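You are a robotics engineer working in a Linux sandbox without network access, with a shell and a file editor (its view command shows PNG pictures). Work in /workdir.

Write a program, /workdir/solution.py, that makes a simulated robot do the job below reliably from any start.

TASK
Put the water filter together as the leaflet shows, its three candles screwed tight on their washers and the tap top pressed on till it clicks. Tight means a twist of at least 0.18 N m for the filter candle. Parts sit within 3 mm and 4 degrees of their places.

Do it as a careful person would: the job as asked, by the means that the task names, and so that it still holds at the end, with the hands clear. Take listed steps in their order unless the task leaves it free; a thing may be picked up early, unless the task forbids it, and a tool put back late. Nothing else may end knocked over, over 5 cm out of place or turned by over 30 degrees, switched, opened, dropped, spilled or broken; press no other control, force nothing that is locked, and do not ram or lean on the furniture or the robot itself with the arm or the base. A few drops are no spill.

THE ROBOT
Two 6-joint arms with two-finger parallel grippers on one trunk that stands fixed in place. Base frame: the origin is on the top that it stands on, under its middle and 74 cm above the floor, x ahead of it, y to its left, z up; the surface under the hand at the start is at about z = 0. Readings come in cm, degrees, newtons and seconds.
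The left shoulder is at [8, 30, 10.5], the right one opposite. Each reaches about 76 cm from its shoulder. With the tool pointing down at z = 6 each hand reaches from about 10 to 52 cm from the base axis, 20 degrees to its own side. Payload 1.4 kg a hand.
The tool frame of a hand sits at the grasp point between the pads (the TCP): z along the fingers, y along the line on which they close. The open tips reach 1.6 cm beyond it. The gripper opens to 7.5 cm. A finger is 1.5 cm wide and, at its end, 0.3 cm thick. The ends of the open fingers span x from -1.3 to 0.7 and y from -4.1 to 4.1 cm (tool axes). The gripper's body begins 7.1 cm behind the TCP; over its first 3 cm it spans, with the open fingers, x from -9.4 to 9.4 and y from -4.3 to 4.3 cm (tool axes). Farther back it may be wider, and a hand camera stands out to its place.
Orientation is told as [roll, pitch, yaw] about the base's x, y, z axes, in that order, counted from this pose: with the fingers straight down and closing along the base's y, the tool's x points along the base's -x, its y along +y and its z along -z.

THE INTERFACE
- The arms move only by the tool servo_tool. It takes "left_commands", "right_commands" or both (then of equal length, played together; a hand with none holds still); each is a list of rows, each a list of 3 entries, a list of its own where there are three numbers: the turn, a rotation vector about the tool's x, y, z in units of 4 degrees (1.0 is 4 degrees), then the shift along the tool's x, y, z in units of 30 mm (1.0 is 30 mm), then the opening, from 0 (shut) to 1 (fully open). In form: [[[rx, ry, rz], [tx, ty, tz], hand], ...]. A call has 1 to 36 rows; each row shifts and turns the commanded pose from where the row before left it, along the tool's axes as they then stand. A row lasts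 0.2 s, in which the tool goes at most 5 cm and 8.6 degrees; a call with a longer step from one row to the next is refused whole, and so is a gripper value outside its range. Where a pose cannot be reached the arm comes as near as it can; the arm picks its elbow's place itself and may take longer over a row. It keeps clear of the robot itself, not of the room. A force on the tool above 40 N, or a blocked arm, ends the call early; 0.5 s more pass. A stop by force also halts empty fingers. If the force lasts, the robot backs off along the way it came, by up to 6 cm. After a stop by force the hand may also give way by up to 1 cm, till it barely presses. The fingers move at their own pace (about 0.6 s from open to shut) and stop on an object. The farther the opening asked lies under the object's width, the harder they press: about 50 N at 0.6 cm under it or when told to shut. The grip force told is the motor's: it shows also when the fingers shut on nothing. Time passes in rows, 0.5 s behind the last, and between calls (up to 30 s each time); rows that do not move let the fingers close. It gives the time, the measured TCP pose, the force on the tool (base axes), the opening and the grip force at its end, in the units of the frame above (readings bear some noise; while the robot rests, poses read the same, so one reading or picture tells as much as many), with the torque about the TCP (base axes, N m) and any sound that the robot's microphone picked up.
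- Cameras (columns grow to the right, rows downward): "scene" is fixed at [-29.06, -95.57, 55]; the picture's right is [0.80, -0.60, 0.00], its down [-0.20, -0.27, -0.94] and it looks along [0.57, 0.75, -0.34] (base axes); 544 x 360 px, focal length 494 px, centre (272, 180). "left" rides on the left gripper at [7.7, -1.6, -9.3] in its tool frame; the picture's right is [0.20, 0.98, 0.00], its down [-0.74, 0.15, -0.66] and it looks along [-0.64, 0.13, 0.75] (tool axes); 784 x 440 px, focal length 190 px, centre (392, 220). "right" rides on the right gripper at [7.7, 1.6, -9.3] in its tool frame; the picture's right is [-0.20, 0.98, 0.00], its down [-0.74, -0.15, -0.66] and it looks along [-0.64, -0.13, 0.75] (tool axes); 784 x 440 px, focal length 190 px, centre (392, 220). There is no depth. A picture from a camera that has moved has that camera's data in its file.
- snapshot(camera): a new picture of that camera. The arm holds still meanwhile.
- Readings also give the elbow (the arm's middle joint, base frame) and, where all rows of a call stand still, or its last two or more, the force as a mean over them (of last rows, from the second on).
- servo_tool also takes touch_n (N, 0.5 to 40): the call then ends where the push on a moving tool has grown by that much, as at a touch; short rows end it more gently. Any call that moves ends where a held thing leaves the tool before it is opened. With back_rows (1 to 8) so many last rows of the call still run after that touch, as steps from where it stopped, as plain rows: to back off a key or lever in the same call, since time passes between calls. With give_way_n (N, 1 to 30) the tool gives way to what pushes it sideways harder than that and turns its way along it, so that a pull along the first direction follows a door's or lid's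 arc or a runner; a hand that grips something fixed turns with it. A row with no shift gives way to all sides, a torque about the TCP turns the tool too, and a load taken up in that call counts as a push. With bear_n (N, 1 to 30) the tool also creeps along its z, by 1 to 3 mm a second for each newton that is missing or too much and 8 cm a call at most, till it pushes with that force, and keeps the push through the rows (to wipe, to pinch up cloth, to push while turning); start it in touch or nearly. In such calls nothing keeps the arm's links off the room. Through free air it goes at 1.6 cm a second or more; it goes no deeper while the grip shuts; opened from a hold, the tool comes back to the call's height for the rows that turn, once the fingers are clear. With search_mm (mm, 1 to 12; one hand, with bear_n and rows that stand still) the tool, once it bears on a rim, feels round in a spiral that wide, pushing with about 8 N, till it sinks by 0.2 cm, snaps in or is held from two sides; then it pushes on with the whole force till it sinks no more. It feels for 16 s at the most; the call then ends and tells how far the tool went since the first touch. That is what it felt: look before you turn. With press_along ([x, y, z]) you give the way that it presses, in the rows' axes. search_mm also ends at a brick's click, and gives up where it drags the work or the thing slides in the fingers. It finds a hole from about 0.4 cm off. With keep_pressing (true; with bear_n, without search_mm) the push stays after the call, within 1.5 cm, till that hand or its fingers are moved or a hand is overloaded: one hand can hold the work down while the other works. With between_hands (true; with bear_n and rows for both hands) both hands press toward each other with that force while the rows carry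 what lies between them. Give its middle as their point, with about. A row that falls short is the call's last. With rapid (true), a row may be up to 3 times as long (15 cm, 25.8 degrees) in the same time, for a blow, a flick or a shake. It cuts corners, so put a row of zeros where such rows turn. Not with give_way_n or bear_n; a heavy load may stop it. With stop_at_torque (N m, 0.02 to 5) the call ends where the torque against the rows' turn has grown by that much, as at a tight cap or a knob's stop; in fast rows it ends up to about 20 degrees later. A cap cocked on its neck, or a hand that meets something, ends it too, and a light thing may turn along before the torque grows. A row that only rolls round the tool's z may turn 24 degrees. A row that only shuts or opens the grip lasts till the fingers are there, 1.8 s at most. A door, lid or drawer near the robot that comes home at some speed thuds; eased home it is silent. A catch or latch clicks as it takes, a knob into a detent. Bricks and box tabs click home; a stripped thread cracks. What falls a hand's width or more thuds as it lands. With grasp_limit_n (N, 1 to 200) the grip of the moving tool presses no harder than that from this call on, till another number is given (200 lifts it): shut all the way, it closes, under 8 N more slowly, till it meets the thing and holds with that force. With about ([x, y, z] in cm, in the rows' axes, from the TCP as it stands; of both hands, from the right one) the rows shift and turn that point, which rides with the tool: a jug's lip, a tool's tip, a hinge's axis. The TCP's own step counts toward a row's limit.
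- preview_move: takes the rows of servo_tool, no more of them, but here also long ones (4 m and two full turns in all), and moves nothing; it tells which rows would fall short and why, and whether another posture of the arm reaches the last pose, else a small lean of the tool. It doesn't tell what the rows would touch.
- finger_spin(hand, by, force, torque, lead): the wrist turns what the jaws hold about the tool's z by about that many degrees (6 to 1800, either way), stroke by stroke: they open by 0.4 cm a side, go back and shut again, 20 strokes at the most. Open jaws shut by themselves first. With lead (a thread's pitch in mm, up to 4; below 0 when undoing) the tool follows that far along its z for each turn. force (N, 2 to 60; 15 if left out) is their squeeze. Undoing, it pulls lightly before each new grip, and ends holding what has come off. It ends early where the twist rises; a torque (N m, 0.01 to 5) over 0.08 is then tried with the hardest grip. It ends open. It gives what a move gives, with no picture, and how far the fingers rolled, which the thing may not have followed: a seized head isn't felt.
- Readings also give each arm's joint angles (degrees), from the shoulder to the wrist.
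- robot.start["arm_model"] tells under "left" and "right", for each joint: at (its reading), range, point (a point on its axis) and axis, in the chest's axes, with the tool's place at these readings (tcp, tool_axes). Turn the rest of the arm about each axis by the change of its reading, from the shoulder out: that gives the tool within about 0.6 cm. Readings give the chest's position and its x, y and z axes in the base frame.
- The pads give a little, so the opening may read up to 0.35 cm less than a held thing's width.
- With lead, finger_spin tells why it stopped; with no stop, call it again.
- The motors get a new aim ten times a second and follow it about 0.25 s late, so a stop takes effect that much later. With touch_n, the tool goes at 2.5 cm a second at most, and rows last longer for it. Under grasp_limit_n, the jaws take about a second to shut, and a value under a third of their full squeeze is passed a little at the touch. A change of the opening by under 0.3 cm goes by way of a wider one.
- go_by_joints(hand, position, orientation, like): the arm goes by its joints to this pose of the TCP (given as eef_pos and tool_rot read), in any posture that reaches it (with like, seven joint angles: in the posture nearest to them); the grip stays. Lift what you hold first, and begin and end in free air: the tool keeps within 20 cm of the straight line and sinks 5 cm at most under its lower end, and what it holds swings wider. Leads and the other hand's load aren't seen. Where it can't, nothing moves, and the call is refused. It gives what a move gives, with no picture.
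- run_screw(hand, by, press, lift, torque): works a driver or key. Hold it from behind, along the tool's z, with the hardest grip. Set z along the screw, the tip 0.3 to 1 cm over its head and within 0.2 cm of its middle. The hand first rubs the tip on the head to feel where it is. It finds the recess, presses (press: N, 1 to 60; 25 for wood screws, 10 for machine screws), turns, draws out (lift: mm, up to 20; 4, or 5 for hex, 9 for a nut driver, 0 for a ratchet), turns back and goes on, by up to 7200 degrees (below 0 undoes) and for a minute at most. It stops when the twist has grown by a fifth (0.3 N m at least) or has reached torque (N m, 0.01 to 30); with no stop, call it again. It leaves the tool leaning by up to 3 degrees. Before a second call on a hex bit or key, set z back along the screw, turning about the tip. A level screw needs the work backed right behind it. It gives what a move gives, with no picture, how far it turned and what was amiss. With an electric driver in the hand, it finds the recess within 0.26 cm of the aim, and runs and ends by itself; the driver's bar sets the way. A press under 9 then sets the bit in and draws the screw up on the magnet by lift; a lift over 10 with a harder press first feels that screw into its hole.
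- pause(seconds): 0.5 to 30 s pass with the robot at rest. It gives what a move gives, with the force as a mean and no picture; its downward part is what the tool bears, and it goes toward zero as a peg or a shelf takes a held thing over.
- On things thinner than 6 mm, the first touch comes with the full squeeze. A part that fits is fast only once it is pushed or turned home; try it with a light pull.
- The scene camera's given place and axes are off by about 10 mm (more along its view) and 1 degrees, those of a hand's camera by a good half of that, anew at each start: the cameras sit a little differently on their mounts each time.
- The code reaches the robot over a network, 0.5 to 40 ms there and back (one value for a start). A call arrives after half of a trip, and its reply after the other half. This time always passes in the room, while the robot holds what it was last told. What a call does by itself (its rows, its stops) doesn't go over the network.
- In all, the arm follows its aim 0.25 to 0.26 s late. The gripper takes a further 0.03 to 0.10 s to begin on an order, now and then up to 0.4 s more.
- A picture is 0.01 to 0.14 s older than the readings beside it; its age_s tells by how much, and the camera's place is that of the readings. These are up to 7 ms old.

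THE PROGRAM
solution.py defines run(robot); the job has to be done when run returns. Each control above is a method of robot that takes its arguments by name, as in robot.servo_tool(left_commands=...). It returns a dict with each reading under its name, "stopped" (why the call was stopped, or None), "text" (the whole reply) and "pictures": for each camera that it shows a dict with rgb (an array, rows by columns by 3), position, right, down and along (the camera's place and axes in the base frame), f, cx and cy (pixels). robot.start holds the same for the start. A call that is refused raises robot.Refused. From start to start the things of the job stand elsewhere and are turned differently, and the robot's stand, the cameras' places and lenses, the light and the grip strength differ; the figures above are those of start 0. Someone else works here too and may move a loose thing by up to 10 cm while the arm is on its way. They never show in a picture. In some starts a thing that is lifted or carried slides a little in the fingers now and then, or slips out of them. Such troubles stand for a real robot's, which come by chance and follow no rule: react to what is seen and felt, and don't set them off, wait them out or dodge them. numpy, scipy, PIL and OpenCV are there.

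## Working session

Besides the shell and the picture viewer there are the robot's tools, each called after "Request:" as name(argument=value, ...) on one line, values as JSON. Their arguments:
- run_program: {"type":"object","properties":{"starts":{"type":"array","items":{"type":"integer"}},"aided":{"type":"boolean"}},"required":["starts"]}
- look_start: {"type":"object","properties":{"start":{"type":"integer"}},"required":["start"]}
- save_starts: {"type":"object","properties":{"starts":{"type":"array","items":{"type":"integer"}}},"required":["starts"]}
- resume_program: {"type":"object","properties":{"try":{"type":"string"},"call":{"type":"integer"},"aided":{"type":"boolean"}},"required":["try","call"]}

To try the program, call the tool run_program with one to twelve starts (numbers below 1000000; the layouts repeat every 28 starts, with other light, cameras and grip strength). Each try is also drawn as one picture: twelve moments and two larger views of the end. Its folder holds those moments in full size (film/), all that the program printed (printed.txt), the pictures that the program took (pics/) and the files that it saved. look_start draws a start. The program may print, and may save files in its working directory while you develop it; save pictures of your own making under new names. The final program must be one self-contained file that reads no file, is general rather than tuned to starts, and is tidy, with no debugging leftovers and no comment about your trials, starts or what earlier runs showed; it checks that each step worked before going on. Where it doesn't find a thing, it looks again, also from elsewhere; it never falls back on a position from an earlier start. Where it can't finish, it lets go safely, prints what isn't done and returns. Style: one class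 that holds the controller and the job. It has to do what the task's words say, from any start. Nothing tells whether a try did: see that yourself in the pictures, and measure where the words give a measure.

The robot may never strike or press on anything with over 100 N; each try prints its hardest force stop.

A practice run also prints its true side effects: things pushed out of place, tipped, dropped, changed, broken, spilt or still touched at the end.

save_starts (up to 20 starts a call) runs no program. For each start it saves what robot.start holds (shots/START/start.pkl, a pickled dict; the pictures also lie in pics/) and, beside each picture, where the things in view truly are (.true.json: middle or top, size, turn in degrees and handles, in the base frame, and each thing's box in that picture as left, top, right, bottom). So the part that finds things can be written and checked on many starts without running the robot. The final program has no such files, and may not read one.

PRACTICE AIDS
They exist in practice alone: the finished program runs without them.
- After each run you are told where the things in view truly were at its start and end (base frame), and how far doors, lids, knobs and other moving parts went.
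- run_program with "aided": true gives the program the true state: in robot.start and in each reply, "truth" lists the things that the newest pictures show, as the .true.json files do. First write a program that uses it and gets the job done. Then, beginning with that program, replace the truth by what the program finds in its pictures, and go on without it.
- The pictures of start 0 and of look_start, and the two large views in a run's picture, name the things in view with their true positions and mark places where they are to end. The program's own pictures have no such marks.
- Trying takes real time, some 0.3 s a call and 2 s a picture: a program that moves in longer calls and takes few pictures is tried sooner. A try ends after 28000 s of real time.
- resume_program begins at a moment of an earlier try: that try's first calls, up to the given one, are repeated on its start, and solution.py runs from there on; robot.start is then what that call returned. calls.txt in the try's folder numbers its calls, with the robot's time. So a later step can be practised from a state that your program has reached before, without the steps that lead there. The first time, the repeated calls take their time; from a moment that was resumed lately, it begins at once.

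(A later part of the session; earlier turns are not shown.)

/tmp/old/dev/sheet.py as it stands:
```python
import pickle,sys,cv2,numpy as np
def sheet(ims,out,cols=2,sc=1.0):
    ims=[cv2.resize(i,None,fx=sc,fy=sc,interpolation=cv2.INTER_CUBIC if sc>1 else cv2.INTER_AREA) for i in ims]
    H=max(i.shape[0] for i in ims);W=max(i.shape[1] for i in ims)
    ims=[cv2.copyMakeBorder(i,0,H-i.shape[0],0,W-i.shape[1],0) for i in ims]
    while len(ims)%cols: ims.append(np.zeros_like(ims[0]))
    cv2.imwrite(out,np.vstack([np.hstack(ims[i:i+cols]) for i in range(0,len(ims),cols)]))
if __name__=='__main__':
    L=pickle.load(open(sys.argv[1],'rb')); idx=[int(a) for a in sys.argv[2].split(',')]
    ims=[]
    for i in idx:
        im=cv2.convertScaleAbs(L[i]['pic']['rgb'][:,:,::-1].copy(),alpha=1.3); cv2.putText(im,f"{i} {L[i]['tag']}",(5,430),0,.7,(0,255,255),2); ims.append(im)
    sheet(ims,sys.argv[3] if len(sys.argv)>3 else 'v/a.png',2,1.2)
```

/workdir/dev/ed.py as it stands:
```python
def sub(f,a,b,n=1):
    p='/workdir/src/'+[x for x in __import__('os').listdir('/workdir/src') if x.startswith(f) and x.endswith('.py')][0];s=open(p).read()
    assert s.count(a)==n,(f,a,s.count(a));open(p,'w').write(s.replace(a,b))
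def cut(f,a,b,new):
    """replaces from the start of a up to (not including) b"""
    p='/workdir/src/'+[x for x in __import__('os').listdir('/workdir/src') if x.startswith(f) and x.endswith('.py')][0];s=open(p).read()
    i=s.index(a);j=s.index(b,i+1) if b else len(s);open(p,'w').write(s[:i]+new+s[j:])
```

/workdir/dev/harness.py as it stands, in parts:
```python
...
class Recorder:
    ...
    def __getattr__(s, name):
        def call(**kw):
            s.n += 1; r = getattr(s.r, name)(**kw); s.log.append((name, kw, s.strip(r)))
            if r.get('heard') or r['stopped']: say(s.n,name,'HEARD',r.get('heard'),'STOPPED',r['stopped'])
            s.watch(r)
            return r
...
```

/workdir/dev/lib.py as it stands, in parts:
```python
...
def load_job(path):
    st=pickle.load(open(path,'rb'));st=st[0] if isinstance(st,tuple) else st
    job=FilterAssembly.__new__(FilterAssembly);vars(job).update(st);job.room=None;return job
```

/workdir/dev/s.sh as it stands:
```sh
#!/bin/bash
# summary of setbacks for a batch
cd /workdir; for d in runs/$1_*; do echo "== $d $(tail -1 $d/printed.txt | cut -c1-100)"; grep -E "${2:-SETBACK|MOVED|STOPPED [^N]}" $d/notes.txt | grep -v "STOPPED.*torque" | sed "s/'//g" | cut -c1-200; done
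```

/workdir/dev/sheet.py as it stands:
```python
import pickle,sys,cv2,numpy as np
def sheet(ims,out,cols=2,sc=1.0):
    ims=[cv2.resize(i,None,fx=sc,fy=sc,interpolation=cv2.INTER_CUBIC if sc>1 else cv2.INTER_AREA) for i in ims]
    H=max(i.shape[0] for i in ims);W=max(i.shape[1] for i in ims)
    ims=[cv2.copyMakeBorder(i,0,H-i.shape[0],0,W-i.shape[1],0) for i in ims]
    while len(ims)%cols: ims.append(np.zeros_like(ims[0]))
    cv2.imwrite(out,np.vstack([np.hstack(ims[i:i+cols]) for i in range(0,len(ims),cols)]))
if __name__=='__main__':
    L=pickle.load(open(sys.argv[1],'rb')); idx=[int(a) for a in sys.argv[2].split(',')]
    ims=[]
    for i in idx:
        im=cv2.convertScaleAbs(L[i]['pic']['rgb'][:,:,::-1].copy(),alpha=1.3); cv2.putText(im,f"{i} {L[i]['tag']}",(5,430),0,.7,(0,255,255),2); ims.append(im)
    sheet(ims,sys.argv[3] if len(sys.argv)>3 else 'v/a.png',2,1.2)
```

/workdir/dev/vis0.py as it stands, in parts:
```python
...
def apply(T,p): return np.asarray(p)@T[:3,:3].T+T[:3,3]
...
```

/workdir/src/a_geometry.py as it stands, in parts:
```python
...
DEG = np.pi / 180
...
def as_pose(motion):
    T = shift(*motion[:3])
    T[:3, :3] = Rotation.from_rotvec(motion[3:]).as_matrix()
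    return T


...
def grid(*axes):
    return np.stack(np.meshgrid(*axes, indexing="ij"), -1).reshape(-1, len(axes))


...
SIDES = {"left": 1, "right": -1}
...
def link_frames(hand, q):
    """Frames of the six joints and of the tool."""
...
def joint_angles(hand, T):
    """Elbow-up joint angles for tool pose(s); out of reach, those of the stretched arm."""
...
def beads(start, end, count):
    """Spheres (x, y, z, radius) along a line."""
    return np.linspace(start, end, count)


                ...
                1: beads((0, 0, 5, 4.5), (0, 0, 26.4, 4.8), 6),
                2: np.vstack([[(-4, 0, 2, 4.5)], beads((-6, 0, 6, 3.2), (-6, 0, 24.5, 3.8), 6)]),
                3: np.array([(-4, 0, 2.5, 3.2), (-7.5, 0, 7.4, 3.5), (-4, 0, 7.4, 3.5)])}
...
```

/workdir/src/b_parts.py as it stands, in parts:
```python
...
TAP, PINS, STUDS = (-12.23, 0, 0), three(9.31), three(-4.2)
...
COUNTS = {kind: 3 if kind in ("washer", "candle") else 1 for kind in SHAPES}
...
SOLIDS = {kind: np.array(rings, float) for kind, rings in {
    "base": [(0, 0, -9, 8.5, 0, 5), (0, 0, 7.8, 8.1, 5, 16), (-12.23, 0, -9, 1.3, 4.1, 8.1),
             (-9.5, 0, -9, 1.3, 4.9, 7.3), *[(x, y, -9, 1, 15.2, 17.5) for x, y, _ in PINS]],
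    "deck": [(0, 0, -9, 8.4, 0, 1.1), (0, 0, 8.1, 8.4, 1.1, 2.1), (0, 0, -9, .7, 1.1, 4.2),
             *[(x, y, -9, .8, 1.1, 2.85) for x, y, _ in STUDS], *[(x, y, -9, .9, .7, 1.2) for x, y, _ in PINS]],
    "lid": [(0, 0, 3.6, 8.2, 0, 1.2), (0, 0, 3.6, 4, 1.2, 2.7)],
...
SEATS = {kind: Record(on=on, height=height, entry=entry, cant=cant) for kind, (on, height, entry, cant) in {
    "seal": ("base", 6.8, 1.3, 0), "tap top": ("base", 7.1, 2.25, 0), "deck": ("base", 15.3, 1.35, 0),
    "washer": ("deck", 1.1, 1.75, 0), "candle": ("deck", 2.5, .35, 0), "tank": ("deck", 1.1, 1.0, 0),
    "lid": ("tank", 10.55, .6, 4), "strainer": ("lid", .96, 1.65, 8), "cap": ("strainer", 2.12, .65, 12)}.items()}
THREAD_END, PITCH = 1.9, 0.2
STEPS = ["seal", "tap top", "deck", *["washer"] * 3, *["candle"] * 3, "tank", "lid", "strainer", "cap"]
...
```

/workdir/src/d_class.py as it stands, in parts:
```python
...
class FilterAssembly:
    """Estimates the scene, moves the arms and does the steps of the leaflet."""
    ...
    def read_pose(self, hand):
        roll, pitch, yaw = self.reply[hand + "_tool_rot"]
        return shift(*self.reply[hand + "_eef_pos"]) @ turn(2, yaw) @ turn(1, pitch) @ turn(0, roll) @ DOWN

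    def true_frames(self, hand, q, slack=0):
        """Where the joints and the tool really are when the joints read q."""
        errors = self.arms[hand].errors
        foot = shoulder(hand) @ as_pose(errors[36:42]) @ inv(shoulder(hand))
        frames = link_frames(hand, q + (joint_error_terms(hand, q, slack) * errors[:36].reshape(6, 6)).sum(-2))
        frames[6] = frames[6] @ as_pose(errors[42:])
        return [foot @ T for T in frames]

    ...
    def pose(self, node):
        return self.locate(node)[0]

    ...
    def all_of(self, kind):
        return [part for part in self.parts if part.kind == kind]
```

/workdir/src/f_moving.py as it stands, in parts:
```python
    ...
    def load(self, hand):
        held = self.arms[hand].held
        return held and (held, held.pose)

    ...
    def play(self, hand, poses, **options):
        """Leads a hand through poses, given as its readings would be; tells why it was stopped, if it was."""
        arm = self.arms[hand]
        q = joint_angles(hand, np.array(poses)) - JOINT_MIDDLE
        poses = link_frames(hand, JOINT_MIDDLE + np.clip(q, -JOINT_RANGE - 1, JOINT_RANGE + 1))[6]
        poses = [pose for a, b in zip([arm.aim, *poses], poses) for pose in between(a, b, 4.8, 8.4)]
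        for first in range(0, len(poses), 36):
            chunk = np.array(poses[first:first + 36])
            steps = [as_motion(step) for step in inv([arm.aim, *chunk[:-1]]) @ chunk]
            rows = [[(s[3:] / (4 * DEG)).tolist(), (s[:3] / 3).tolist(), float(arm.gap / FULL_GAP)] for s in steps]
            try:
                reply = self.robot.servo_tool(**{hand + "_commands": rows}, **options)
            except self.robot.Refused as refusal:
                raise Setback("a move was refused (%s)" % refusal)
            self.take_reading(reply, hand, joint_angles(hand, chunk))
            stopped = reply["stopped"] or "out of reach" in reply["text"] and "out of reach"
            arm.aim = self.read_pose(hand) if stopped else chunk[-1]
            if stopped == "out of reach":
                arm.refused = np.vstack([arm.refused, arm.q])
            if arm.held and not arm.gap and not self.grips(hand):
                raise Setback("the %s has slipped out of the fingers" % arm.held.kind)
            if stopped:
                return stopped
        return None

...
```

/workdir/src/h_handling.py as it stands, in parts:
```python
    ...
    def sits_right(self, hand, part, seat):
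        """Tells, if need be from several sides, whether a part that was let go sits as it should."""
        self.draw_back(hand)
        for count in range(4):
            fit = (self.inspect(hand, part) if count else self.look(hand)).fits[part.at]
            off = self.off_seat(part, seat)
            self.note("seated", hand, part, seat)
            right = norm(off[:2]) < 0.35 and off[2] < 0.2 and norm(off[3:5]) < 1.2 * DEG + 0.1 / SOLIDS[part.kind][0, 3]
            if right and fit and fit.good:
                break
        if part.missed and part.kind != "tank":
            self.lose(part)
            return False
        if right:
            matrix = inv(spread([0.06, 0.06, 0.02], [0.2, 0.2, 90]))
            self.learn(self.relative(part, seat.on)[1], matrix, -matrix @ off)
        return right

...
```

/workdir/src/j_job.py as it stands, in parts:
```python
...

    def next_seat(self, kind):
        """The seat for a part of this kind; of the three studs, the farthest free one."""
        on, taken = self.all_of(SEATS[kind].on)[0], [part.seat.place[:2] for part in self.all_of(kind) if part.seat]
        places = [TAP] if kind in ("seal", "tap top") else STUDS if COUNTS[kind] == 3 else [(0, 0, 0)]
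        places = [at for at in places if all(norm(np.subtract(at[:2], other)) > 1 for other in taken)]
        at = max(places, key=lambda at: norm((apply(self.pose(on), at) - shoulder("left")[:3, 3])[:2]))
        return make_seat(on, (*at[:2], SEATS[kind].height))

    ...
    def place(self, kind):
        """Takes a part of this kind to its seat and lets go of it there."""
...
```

View /workdir/v/a.png

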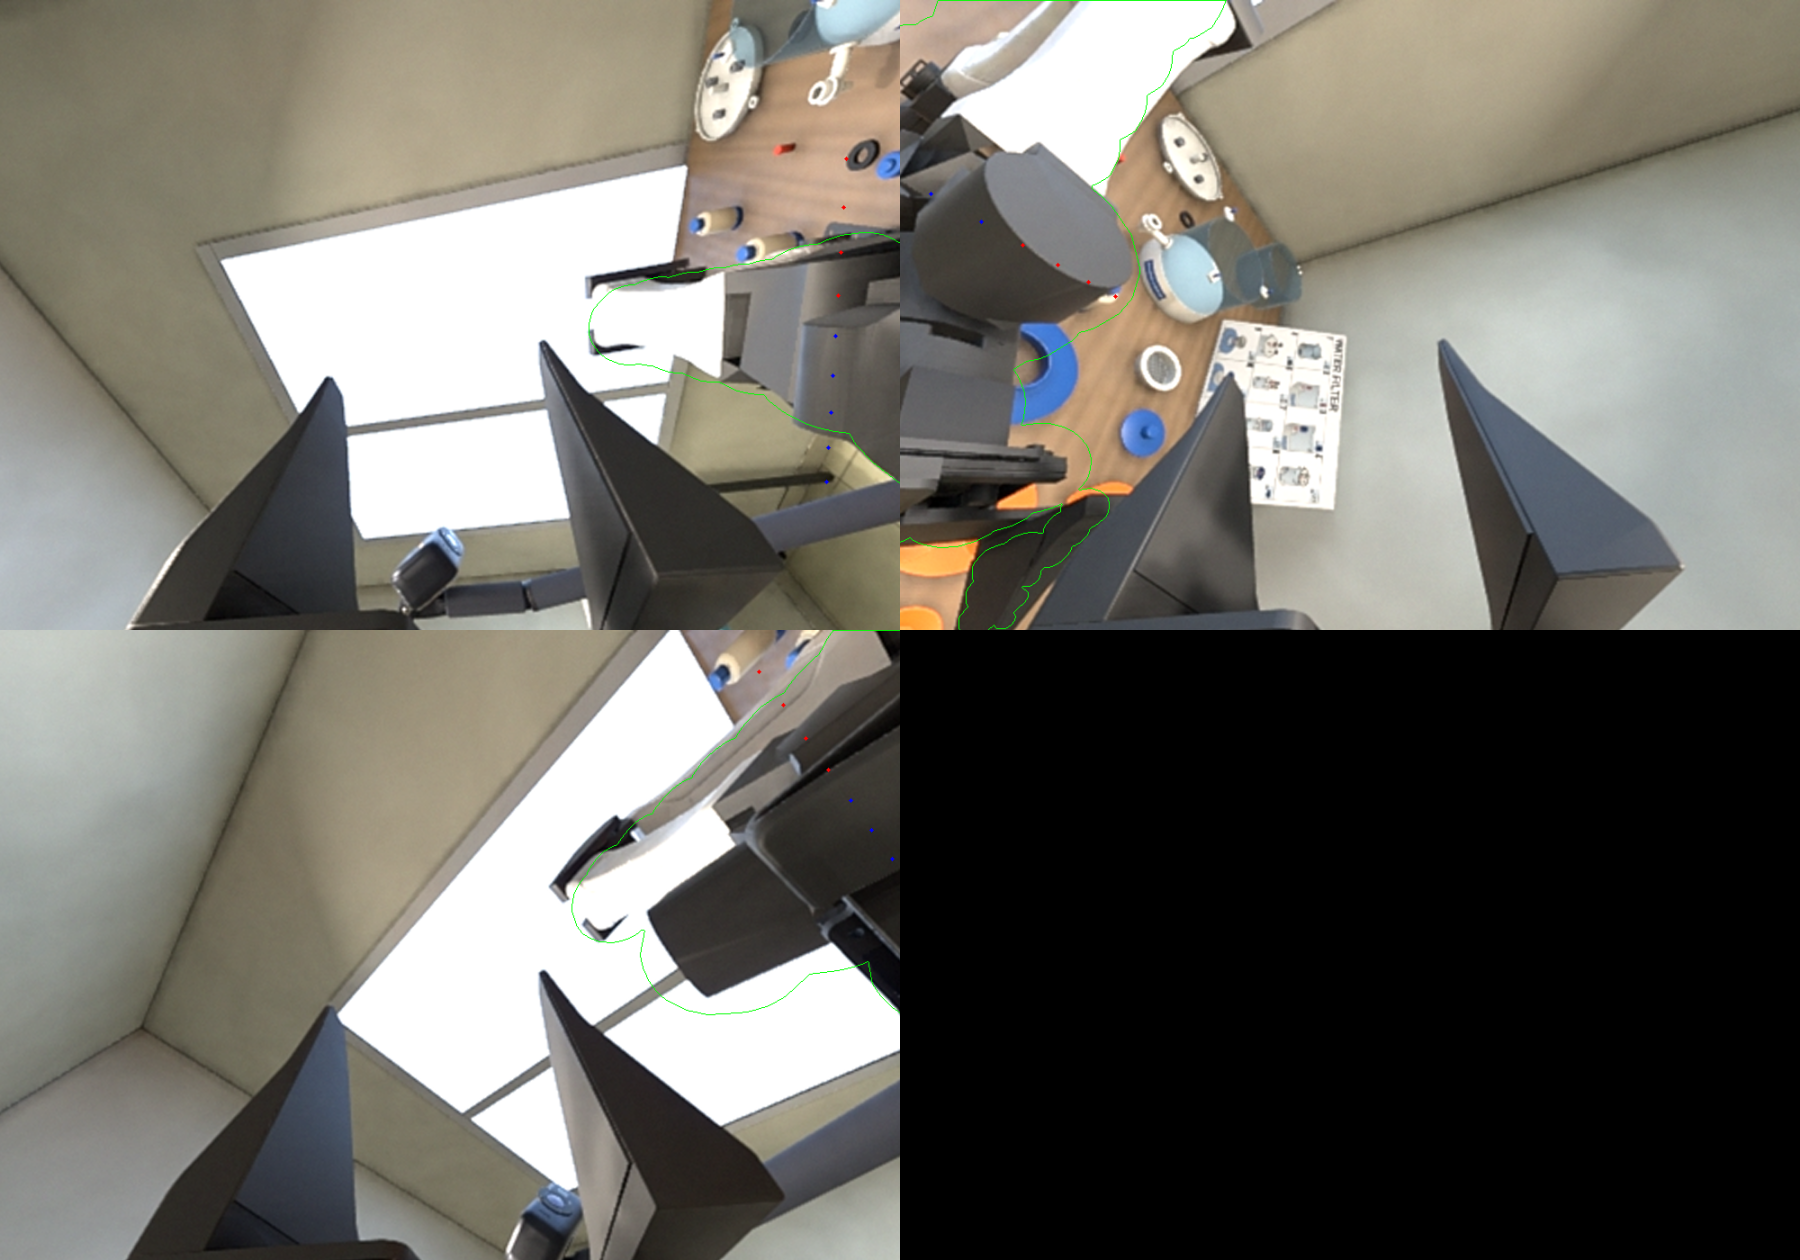

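```bash
cd /workdir; cat > dev/aims.py <<'E'
from lib import *
def aims(L):
    j=Record(reply=L[0][2]);rd=lambda h:FilterAssembly.read_pose(j,h);aim={h:rd(h) for h in SIDES}
    for n,(name,kw,r) in enumerate(L):
        if name!='servo_tool': continue
        h='left' if 'left_commands' in kw else 'right';j.reply=r
        for a,b,c in kw[h+'_commands']: aim[h]=aim[h]@as_pose(np.r_[np.array(b)*3,np.array(a)*4*DEG])
        yield n,h,aim[h],rd(h),r
        if r['stopped'] or 'out of reach' in r['text']: aim[h]=rd(h)
if __name__=='__main__':
  for a in sys.argv[1:]:
    run,lo,hi=a.split(':');L=pickle.load(open(f'runs/{run}/log.pkl','rb'));print(run)
    for n,h,A,R,r in aims(L):
        if int(lo)<=n<=int(hi):
            qa,qr=joint_angles(h,A),joint_angles(h,R);F=link_frames(h,qr)
            print(n,h,qr.round(1),'aim-read',(qa-qr).round(1),'tool',(A-R)[:3,3].round(1),'elbow',F[2][:3,3].round(1),'wrist',F[3][:3,3].round(1),'LEANT' if 'leant' in r['text'] else '')
E
python3 dev/aims.py 034_start90:505:529 024_start9:300:319 024_start8:305:316
```

```text
034_start90
505 left [-39.3  14.6  42.8  74.2   1.   -2. ] aim-read [-0.3  0.5 -0.9  0.5  0.1  0.1] tool [-0.1 -0.2 -0. ] elbow [12.7 24.5 36. ] wrist [26.2 13.5 54.3] 
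507 left [-55.5  43.4  46.9  46.7 -33.8 -36.1] aim-read [-0.5 -0.1  0.3  0.1 -0.1 -0.1] tool [-0.4 -0.2 -0.2] elbow [17.4 13.4 29.7] wrist [31.3 -6.8 35.6] 
509 left [-53.6  48.7  55.9  29.3 -32.3 -34.1] aim-read [0.6 1.4 0.8 0.1 0.1 0.3] tool [ 0.2  0.7 -2. ] elbow [18.9 12.4 27.9] wrist [33.9 -7.9 27.6] LEANT
510 left [-55.7  43.1  60.3  31.7 -33.8 -35.7] aim-read [-0.6 -0.7  0.1  0.5 -0.1 -0.4] tool [-0.6 -0.3  0.5] elbow [17.3 13.4 29.8] wrist [31.5 -7.4 29.9] LEANT
512 left [-53.7  48.9  56.9  28.9 -32.2 -33.9] aim-read [ 0.6  1.1 -0.1  0.5  0.   0.1] tool [ 0.4  0.6 -1.2] elbow [18.9 12.4 27.9] wrist [33.9 -8.  27. ] LEANT
514 left [-53.4  50.3  61.7  23.5 -32.2 -33.7] aim-read [ 1.1  1.5 -0.2  0.6  0.  -0.1] tool [ 0.7  1.  -1.5] elbow [19.3 12.1 27.4] wrist [34.2 -8.  23.7] LEANT
516 left [-53.4  50.7  61.9  23.1 -32.5 -33.7] aim-read [ 1.7  1.7 -0.1  0.7  0.2 -0.2] tool [ 1.1  1.5 -1.8] elbow [19.4 12.  27.2] wrist [34.2 -8.  23.4] LEANT
517 left [-53.3  50.6  62.1  23.2 -32.4 -33.9] aim-read [ 2.2  2.  -0.3  0.6  0.3 -0.2] tool [ 1.4  1.8 -2. ] elbow [19.4 12.  27.3] wrist [34.3 -7.9 23.3] LEANT
518 left [-53.1  51.1  61.1  23.7 -32.4 -34. ] aim-read [ 2.5  1.7  0.6  0.2  0.4 -0. ] tool [ 1.5  2.2 -2.2] elbow [19.5 12.  27.1] wrist [34.5 -8.  23.3] LEANT
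519 left [-57.   40.4  82.5   2.8 -41.6 -30.4] aim-read [-0.6 -0.7  0.5 -0.5 -0.   0.3] tool [-0.4 -0.3  0.5] elbow [16.4 14.  30.6] wrist [29.4 -6.  22.4] LEANT
521 left [-53.3  59.7  37.1  45.1 -39.5 -44.2] aim-read [-0.3 -0.7  1.9 -0.9  0.4  0.2] tool [-0.4 -0.1 -0.4] elbow [20.8 10.1 23.8] wrist [35.8 -9.9 26.9] 
523 left [-53.4  57.4  49.7  35.5 -39.1 -44. ] aim-read [-0.3 -0.7  0.3 -0.2  0.4  0.1] tool [-0.3 -0.3  0.5] elbow [20.5 10.5 24.7] wrist [35.5 -9.7 23.2] 
525 left [-53.4  57.2  48.8  35.9 -38.9 -44. ] aim-read [-0.3 -0.7  0.8 -0.6  0.2  0.3] tool [-0.3 -0.2  0.3] elbow [20.4 10.6 24.8] wrist [35.5 -9.7 23.8] 
526 left [-53.4  57.2  49.1  35.4 -39.1 -43.9] aim-read [-0.3 -0.7  0.5 -0.1  0.5  0.2] tool [-0.3 -0.2  0.3] elbow [20.4 10.6 24.8] wrist [35.4 -9.7 23.7] 
527 left [-53.5  56.9  39.8  44.3 -39.  -43.8] aim-read [-0.2 -0.1  0.2  0.1  0.3  0.2] tool [-0.3 -0.2 -0.1] elbow [20.4 10.6 24.9] wrist [35.2 -9.5 28. ] 
529 left [-39.5   8.8  44.   74.6   0.1  -3.5] aim-read [ 0.1  0.8 -2.2  1.1  0.5  0.3] tool [-0.1 -0.   0.4] elbow [10.7 26.2 36.6] wrist [22.9 16.1 56.2] 
024_start9
300 left [-57.2  44.   45.6  37.8 -25.9 -24. ] aim-read [ 0.  -0.3  1.6 -0.9  0.1 -0.3] tool [-0.1  0.  -0.6] elbow [17.  12.9 29.5] wrist [30.3 -7.7 35.6] 
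302 left [-55.6  52.   53.5  21.  -24.5 -22.8] aim-read [ 0.5 -0.2  1.1 -0.   0.2 -0. ] tool [ 0.2  0.6 -0.6] elbow [18.9 11.2 26.7] wrist [33.1 -9.6 26. ] LEANT
304 left [-55.5  52.5  59.   15.6 -24.5 -22.7] aim-read [ 0.9  0.2  0.6  0.2  0.1 -0.1] tool [ 0.6  0.9 -0.7] elbow [19.  11.1 26.6] wrist [33.1 -9.5 23.2] 
306 left [-55.8  45.2  68.    9.3 -27.6 -21.2] aim-read [-0.3 -0.7  1.2 -0.7 -0.2  0.1] tool [-0.3  0.   0.1] elbow [17.6 12.8 29.1] wrist [31.6 -7.7 25. ] 
308 left [-57.3  37.9  77.6   8.8 -29.4 -22.6] aim-read [-0.  -0.5  0.3  0.2  0.1 -0.5] tool [-0.1  0.1  0.2] elbow [15.8 14.7 31.3] wrist [29.2 -6.1 26.2] 
310 left [-55.3  51.1  54.2  20.9 -24.8 -22.7] aim-read [ 0.9  0.5  0.9  0.3  0.3 -0. ] tool [ 0.5  0.9 -1.3] elbow [18.8 11.5 27.1] wrist [33.2 -9.3 26.4] LEANT
312 left [-55.4  52.1  59.4  15.7 -24.6 -22.7] aim-read [ 1.1  0.8  0.6  0.2  0.2 -0. ] tool [ 0.7  1.  -1.3] elbow [18.9 11.2 26.7] wrist [33.1 -9.4 23.4] LEANT
314 left [-55.4  52.   60.   14.9 -24.6 -22.5] aim-read [ 1.3  1.1  0.1  0.5  0.1 -0. ] tool [ 0.9  1.2 -1.4] elbow [19.  11.2 26.8] wrist [33.1 -9.3 23.2] LEANT
315 left [-55.3  52.5  58.8  15.7 -24.6 -22.6] aim-read [ 1.5  0.8  0.8 -0.2  0.1  0. ] tool [ 1.1  1.3 -1.5] elbow [19.1 11.1 26.6] wrist [33.3 -9.4 23.2] LEANT
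316 left [-55.3  52.5  59.   15.5 -24.5 -22.5] aim-read [ 1.6  0.9  1.  -0.3 -0.1 -0. ] tool [ 1.2  1.5 -1.6] elbow [19.1 11.1 26.6] wrist [33.3 -9.4 23.2] LEANT
317 left [-55.3  52.5  59.5  14.5 -24.6 -22.4] aim-read [ 1.6  0.9  0.4  0.7  0.  -0.1] tool [ 1.1  1.5 -1.5] elbow [19.  11.1 26.6] wrist [33.3 -9.4 23. ] LEANT
318 left [-54.4  52.9  51.3  24.1 -24.6 -22.4] aim-read [ 0.7 -0.6  1.7 -1.3 -0.  -0. ] tool [ 0.5  0.6 -0.2] elbow [19.4 11.2 26.4] wrist [34.1 -9.3 26.2] LEANT
319 left [-58.7  38.2  83.8  -4.3 -32.4 -19.9] aim-read [ 0.1 -0.7  0.9 -0.9 -0.1  0.4] tool [0.  0.2 0.4] elbow [15.5 14.3 31.2] wrist [27.9 -6.1 23.3] 
024_start8
305 left [-57.7  47.6  44.9  46.7 -35.1 -38.5] aim-read [-0.2  1.  -2.3  1.8 -0.2 -0.4] tool [-0.1 -0.2  0.2] elbow [17.5 11.8 28.3] wrist [30.7 -9.1 33.2] 
307 left [-53.9  59.6  38.8  38.8 -32.4 -35.1] aim-read [ 0.3  1.  -1.4  0.9 -0.1 -0.1] tool [ 0.3  0.2 -0.4] elbow [20.6 10.  23.8] wrist [ 35.4 -10.3  26.2] 
309 left [-53.7  59.3  46.6  31.2 -32.1 -35.3] aim-read [ 0.8  1.2 -1.9  1.7 -0.2 -0. ] tool [ 0.6  0.7 -0.4] elbow [20.6 10.1 24. ] wrist [ 35.6 -10.2  23. ] LEANT
311 left [-53.6  59.9  45.4  32.5 -32.3 -35.1] aim-read [ 1.2  0.9 -0.5  0.6 -0.1  0. ] tool [ 0.9  1.1 -0.7] elbow [20.8 10.  23.7] wrist [ 35.7 -10.3  23.1] LEANT
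312 left [-53.5  59.5  46.9  31.1 -32.1 -34.7] aim-read [ 1.6  1.  -1.   1.3 -0.2 -0.3] tool [ 1.2  1.5 -0.7] elbow [20.7 10.1 23.9] wrist [ 35.7 -10.2  22.8] LEANT
313 left [-53.4  59.9  46.1  32.2 -32.2 -35.1] aim-read [ 1.9  0.6 -0.3  0.5 -0.2 -0.3] tool [ 1.5  1.6 -0.6] elbow [20.8 10.1 23.7] wrist [ 35.8 -10.2  22.8] LEANT
314 left [-56.7  47.2  70.7   9.4 -40.5 -30.3] aim-read [-0.4 -0.6 -0.2  0.3 -0.3 -0. ] tool [-0.2 -0.2  0.7] elbow [17.7 12.1 28.4] wrist [31.2 -8.3 22.2] LEANT
316 left [-24.5 -13.4  75.8  58.8   1.3  -1.9] aim-read [-0.1  0.1 -1.   0.7 -0.1 -0. ] tool [-0.2  0.   0.3] elbow [ 2.2 31.7 36.2] wrist [19.5 23.9 52.9] 
```

```bash
cd /workdir; cat > dev/_q.py <<'E'
from aims import *
hit,free=[],[]
for f in sorted(glob.glob('runs/*/log.pkl')):
    if f[5:8]<'021': continue
    L=pickle.load(open(f,'rb'));lid=None;lids={}
    for n,(name,kw,r) in enumerate(L):
        for t in r.get('truth',[]):
            if t['name']=='filter lid' and abs(t['centre'][2]-28.3)<.15: lid=np.array(t['centre'])
        lids[n]=lid
    job=load_job(f[:-7]+'ck_end.pkl') if os.path.exists(f[:-7]+'ck_end.pkl') else None
    for n,h,A,R,r in aims(L):
        if lids[n] is None or h!='left': continue
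        q=joint_angles(h,R);F=link_frames(h,q);c=lids[n];off=(joint_angles(h,A)-q)[0]
        if job and job.all_of('lid')[0].seat: F=job.true_frames(h,q);c=job.pose(job.all_of('lid')[0])[:3,3]
        elif f[5:8]>='027': continue
        if 'leant' in r['text']:
            if off>.55: hit.append((F[2],F[3],c,f[5:-8],n,job is not None))
        elif job: free.append((F[2],F[3],c,f[5:-8],n))
print(len(hit),len(free))
def dist(P,c):
    r=np.hypot(P[...,0]-c[0],P[...,1]-c[1]);return np.hypot(np.maximum(r-8.1,0),np.maximum(P[...,2]-27.9,0))
for link in (0,1):
    G=grid(np.arange(-12,7,1.),np.arange(-4,9,1.),np.arange(8,30,1.) if link==0 else np.arange(-6,12,1.))
    H=np.array([dist(apply(h[link],G),h[2]) for h in hit]);Fr=np.array([dist(apply(h[link],G),h[2]) for h in free]).min(0)
    m=H.mean(0);s=H.std(0)+np.maximum(m-Fr,0)+.02*m
    for i in s.argsort()[:6]: print(link,G[i],'r',m[i].round(2),'sd',H.std(0)[i].round(2),'free min',Fr[i].round(2))
for h in hit: print(h[3:],[round(float(dist(apply(h[0],[-6,0,z]),h[2])),1) for z in (13.4,17.1,20.8,24.5)])
fr=sorted(free,key=lambda h:dist(apply(h[0],[-6,0,19]),h[2]))[:12]
for h in fr: print('free',h[3:],[round(float(dist(apply(h[0],[-6,0,z]),h[2])),1) for z in (13.4,17.1,20.8,24.5)])
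E
cd dev; sed -i "s#'runs/#'/workdir/runs/#; s#f\[5:8\]#f[14:17]#g; s#f\[5:-8\]#f[14:-8]#g" _q.py; python3 _q.py
```

```text
34 659
0 [-5.  8. 18.] r 0.0 sd 0.0 free min 0.0
0 [-5.  8. 19.] r 0.0 sd 0.0 free min 0.0
0 [-5.  8. 20.] r 0.0 sd 0.0 free min 0.0
0 [ 5.  8. 21.] r 0.0 sd 0.0 free min 0.0
0 [ 5.  8. 22.] r 0.0 sd 0.0 free min 0.0
0 [ 5.  8. 23.] r 0.0 sd 0.0 free min 0.0
1 [ 6.  8. -5.] r 0.0 sd 0.0 free min 0.0
1 [6. 8. 2.] r 0.0 sd 0.0 free min 0.0
1 [6. 8. 3.] r 0.0 sd 0.0 free min 0.0
1 [6. 8. 4.] r 0.0 sd 0.0 free min 0.0
1 [ 6.  8. -2.] r 0.0 sd 0.0 free min 0.0
1 [ 6.  8. -1.] r 0.0 sd 0.0 free min 0.0
('022_start6', 528, False) [6.3, 5.8, 6.1, 7.3]
('022_start6', 530, False) [6.2, 5.7, 6.1, 7.2]
('022_start6', 531, False) [6.2, 5.7, 6.0, 7.1]
('022_start6', 532, False) [6.2, 5.7, 6.0, 7.1]
('022_start6', 533, False) [6.2, 5.7, 6.0, 7.2]
('024_start15', 294, False) [5.9, 5.0, 5.2, 6.5]
('024_start15', 296, False) [5.1, 4.6, 5.1, 6.4]
('024_start15', 298, False) [5.0, 4.5, 5.1, 6.4]
('024_start15', 299, False) [4.9, 4.5, 5.0, 6.3]
('024_start15', 300, False) [5.0, 4.5, 5.0, 6.3]
('024_start15', 301, False) [4.9, 4.5, 5.0, 6.3]
('024_start8', 309, False) [5.5, 4.9, 5.2, 6.4]
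('024_start8', 311, False) [5.4, 4.8, 5.2, 6.4]
('024_start8', 312, False) [5.4, 4.8, 5.1, 6.3]
('024_start8', 313, False) [5.3, 4.7, 5.1, 6.3]
('024_start9', 310, False) [8.3, 7.1, 6.8, 7.4]
('024_start9', 312, False) [7.9, 7.0, 6.8, 7.4]
('024_start9', 314, False) [7.9, 7.0, 6.8, 7.4]
('024_start9', 315, False) [7.8, 6.9, 6.7, 7.3]
('024_start9', 316, False) [7.8, 6.8, 6.7, 7.3]
('024_start9', 317, False) [7.8, 6.9, 6.7, 7.4]
('024_start9', 318, False) [7.4, 6.2, 6.0, 6.7]
('029_start76', 511, True) [6.1, 5.6, 5.9, 7.0]
('029_start76', 513, True) [6.1, 5.5, 5.8, 6.9]
('029_start76', 514, True) [6.0, 5.5, 5.8, 6.9]
('029_start76', 515, True) [6.0, 5.4, 5.7, 6.8]
('029_start76', 516, True) [5.9, 5.4, 5.7, 6.8]
('029_start76', 517, True) [5.2, 4.5, 4.8, 6.0]
('034_start90', 509, True) [6.5, 5.7, 6.0, 7.1]
('034_start90', 512, True) [6.4, 5.7, 6.0, 7.2]
('034_start90', 514, True) [5.9, 5.4, 5.8, 7.0]
('034_start90', 516, True) [5.8, 5.4, 5.8, 7.0]
('034_start90', 517, True) [5.7, 5.3, 5.7, 6.9]
('034_start90', 518, True) [5.6, 5.2, 5.6, 6.9]
free ('029_start70', 519) [6.6, 5.8, 5.7, 6.5]
free ('029_start70', 521) [6.6, 5.8, 5.8, 6.5]
free ('033_start80', 539) [5.0, 5.2, 6.3, 8.0]
free ('033_start80', 541) [5.2, 5.2, 6.3, 8.1]
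free ('029_start70', 522) [6.6, 5.8, 5.8, 6.6]
free ('033_start80', 540) [5.0, 5.3, 6.3, 8.0]
free ('034_start84', 521) [6.4, 5.7, 6.0, 7.2]
free ('029_start70', 523) [7.0, 5.9, 5.9, 6.7]
free ('029_start70', 517) [7.1, 6.0, 5.8, 6.7]
free ('034_start84', 519) [6.3, 5.7, 6.0, 7.1]
free ('033_start80', 537) [5.1, 5.3, 6.4, 8.1]
free ('034_start84', 517) [6.3, 5.7, 6.0, 7.1]
```

```bash
cd /workdir; cat dev/plans.py; cat > dev/_e.py <<'E'
from ed import *
sub('a_','''                2: np.vstack([[(-4, 0, 2, 4.5)], beads((-6, 0, 6, 3.2), (-6, 0, 24.5, 3.8), 6)]),''','''                2: np.vstack([[(-4, 0, 2, 4.5)], beads((-6, 0, 6, 3.4), (-6, 0, 17, 5.4), 4),
                              beads((-6, 0, 20.8, 5.6), (-6, 0, 24.5, 5.2), 2)]),''')
sub('f_','''            stopped = reply["stopped"] or "out of reach" in reply["text"] and "out of reach"
            arm.aim = self.read_pose(hand) if stopped else chunk[-1]
            if stopped == "out of reach":
''','''            hindered = next((why for why in ("out of reach", "leant on something") if why in reply["text"]), None)
            stopped = reply["stopped"] or hindered
            arm.aim = self.read_pose(hand) if stopped else chunk[-1]
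            if hindered:
''')
sub('j_','''        on, taken = self.all_of(SEATS[kind].on)[0], [part.seat.place[:2] for part in self.all_of(kind) if part.seat]
        places = [TAP] if kind in ("seal", "tap top") else STUDS if COUNTS[kind] == 3 else [(0, 0, 0)]
''','''        on, taken = self.all_of(SEATS[kind].on)[0], [part.seat.place[:2] for part in self.all_of(kind) if part.seat]
        places = [TAP] if kind in ("seal", "tap top") else STUDS if COUNTS[kind] == 3 else [self.centred(kind, on)]
''')
sub('j_','''    def next_seat(self, kind):''','''    def centred(self, kind, on):
        """The middle of a part's seat; a part with much play makes up for how far those below it are off."""
        off, below = np.zeros(3), on
        while kind in LOOSE_FITS and below.parent:
            off, below = off + self.pose(below.parent)[:3, :2] @ below.pose[:2, 3], below.parent
        return -off @ self.pose(on)[:3, :3] * min(0.6, 0.1 / (norm(off) + 1e-9))

    def next_seat(self, kind):''')
sub('b_','''THREAD_END, PITCH = 1.9, 0.2''','''LOOSE_FITS = ("strainer", "cap")
THREAD_END, PITCH = 1.9, 0.2''')
sub('h_','''            right = norm(off[:2]) < 0.35 and off[2] < 0.2 and norm(off[3:5]) < 1.2 * DEG + 0.1 / SOLIDS[part.kind][0, 3]
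''','''            right = (norm(off[:2]) < (0.2 if part.kind in LOOSE_FITS else 0.35) and off[2] < 0.2
                     and norm(off[3:5]) < 1.2 * DEG + 0.1 / SOLIDS[part.kind][0, 3])
''')
E
cd dev; python3 _e.py; cd ..; sed -i "s/if r.get('heard') or r\['stopped'\]: say/if 'leant' in r['text']: say(s.n,'LEANT',[l for l in r['text'].split(chr(10)) if 'leant' in l])\n            if r.get('heard') or r['stopped']: say/" dev/harness.py; sed -i 's/SETBACK|MOVED|/SETBACK|MOVED|LEANT|/' dev/s.sh
```

```text
from lib import *
from multiprocessing import Pool
def one(f):
    job=load_job(f);job.table=(job.clutter==0).astype('f4');out=[];t=time.time()
    if len(job.parts)<14: return f,['incomplete']
    job.wall=min(job.wall,job.pose(job.all_of('base')[0])[1,3]+48)
    for h in SIDES: job.arms[h].q=PARKED[h];job.arms[h].refused=np.zeros((0,6));job.sought=[]
    for kind in STEPS:
        seat=job.next_seat(kind)
        plan=max((job.direct_plan(p,seat) for p in job.all_of(kind) if not p.seat),key=lambda p:p.ease)
        part=plan.part
        if plan.ease<1.0:
            picks=[job.pick_eases(h,part).max() for h in SIDES];mv=job.easing_move(part,seat) if plan.ease<.7 else None
            places=[job.seat_eases(h,part,seat).max() for h in SIDES]
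            out.append(f'{kind} {job.pose(part)[:2,3].round(0)} {plan.hand[0]} {plan.ease:.1f} pick {np.round(picks,1)} place {np.round(places,1)}'+(f" MOVE {mv.part.kind} {mv.hand[0]} {mv.spot} {mv.ease:.1f}" if mv and mv.ease>-9 else ""))
        job.put(part,seat.on,seat.pose,spread(.05,.2));part.seat=seat
    return f,out+[f'{time.time()-t:.0f}s']
if __name__=='__main__':
    fs={int(f.split('start')[1].split('/')[0])%28:f for f in sorted(glob.glob('runs/0[2-9][0-9]*/ck_0.pkl')) if f>'runs/021' and '023_start43' not in f}
    for f,o in Pool(2).imap(one,[fs[k] for k in sorted(fs) if len(sys.argv)<2 or str(k) in sys.argv[1:]]): print(int(f.split('start')[1].split('/')[0])%28,f[5:-9],' | '.join(o))
```

```bash
cd /workdir && ls && ls src dev && wc -l src/* && cat build.sh
```

```text
__pycache__
build.sh
dev
pics
runs
shots
solution.py
src
start0
v
dev:
_e.py
_q.py
aims.py
armov.py
armpics.py
ba.py
body.pkl
calls.py
cast.py
col.py
det.py
det2.py
det3.py
det4.py
ed.py
endoff.py
err.py
err2.py
finger.py
fit0.py
harness.py
k.py
kin.py
layouts.py
layouts2.py
lib.py
lk.py
mnt.py
mnt2.py
mounts.pkl
msgs.py
n.sh
ov.py
plans.py
rect.py
refind.py
s.sh
seatz.py
shapes0.py
sheet.py
study.pkl
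sv.py
t1.py
t10.py
t11.py
t12.py
t13.py
t14.py
t15.py
t16.py
t17.py
t18.py
t19.py
t2.py
t20.py
t21.py
t22.py
t23.py
t24.py
t25.py
t3.py
t4.py
t5.py
t6.py
t7.py
t8.py
t9.py
tankc.py
tr.py
truejob.py
tw.py
vis0.py
x1.py
x10.py
x11.py
x12.py
x13.py
x2.py
x3.py
x4.py
x5.py
x6.py
x7.py
x8.py
x9.py
x_lib.py
zoom.py

src:
a_geometry.py
b_parts.py
c_vision.py
d_class.py
e_seeing.py
f_moving.py
g_planning.py
h_handling.py
i_screwing.py
j_job.py
   205 src/a_geometry.py
   184 src/b_parts.py
   273 src/c_vision.py
   130 src/d_class.py
   319 src/e_seeing.py
   345 src/f_moving.py
   156 src/g_planning.py
   176 src/h_handling.py
    88 src/i_screwing.py
   145 src/j_job.py
  2021 total
#!/bin/bash
# build.sh [extra files] : concatenates src into solution.py
cd /workdir; cat src/*.py "$@" > solution.py; python3 -m py_compile solution.py
```

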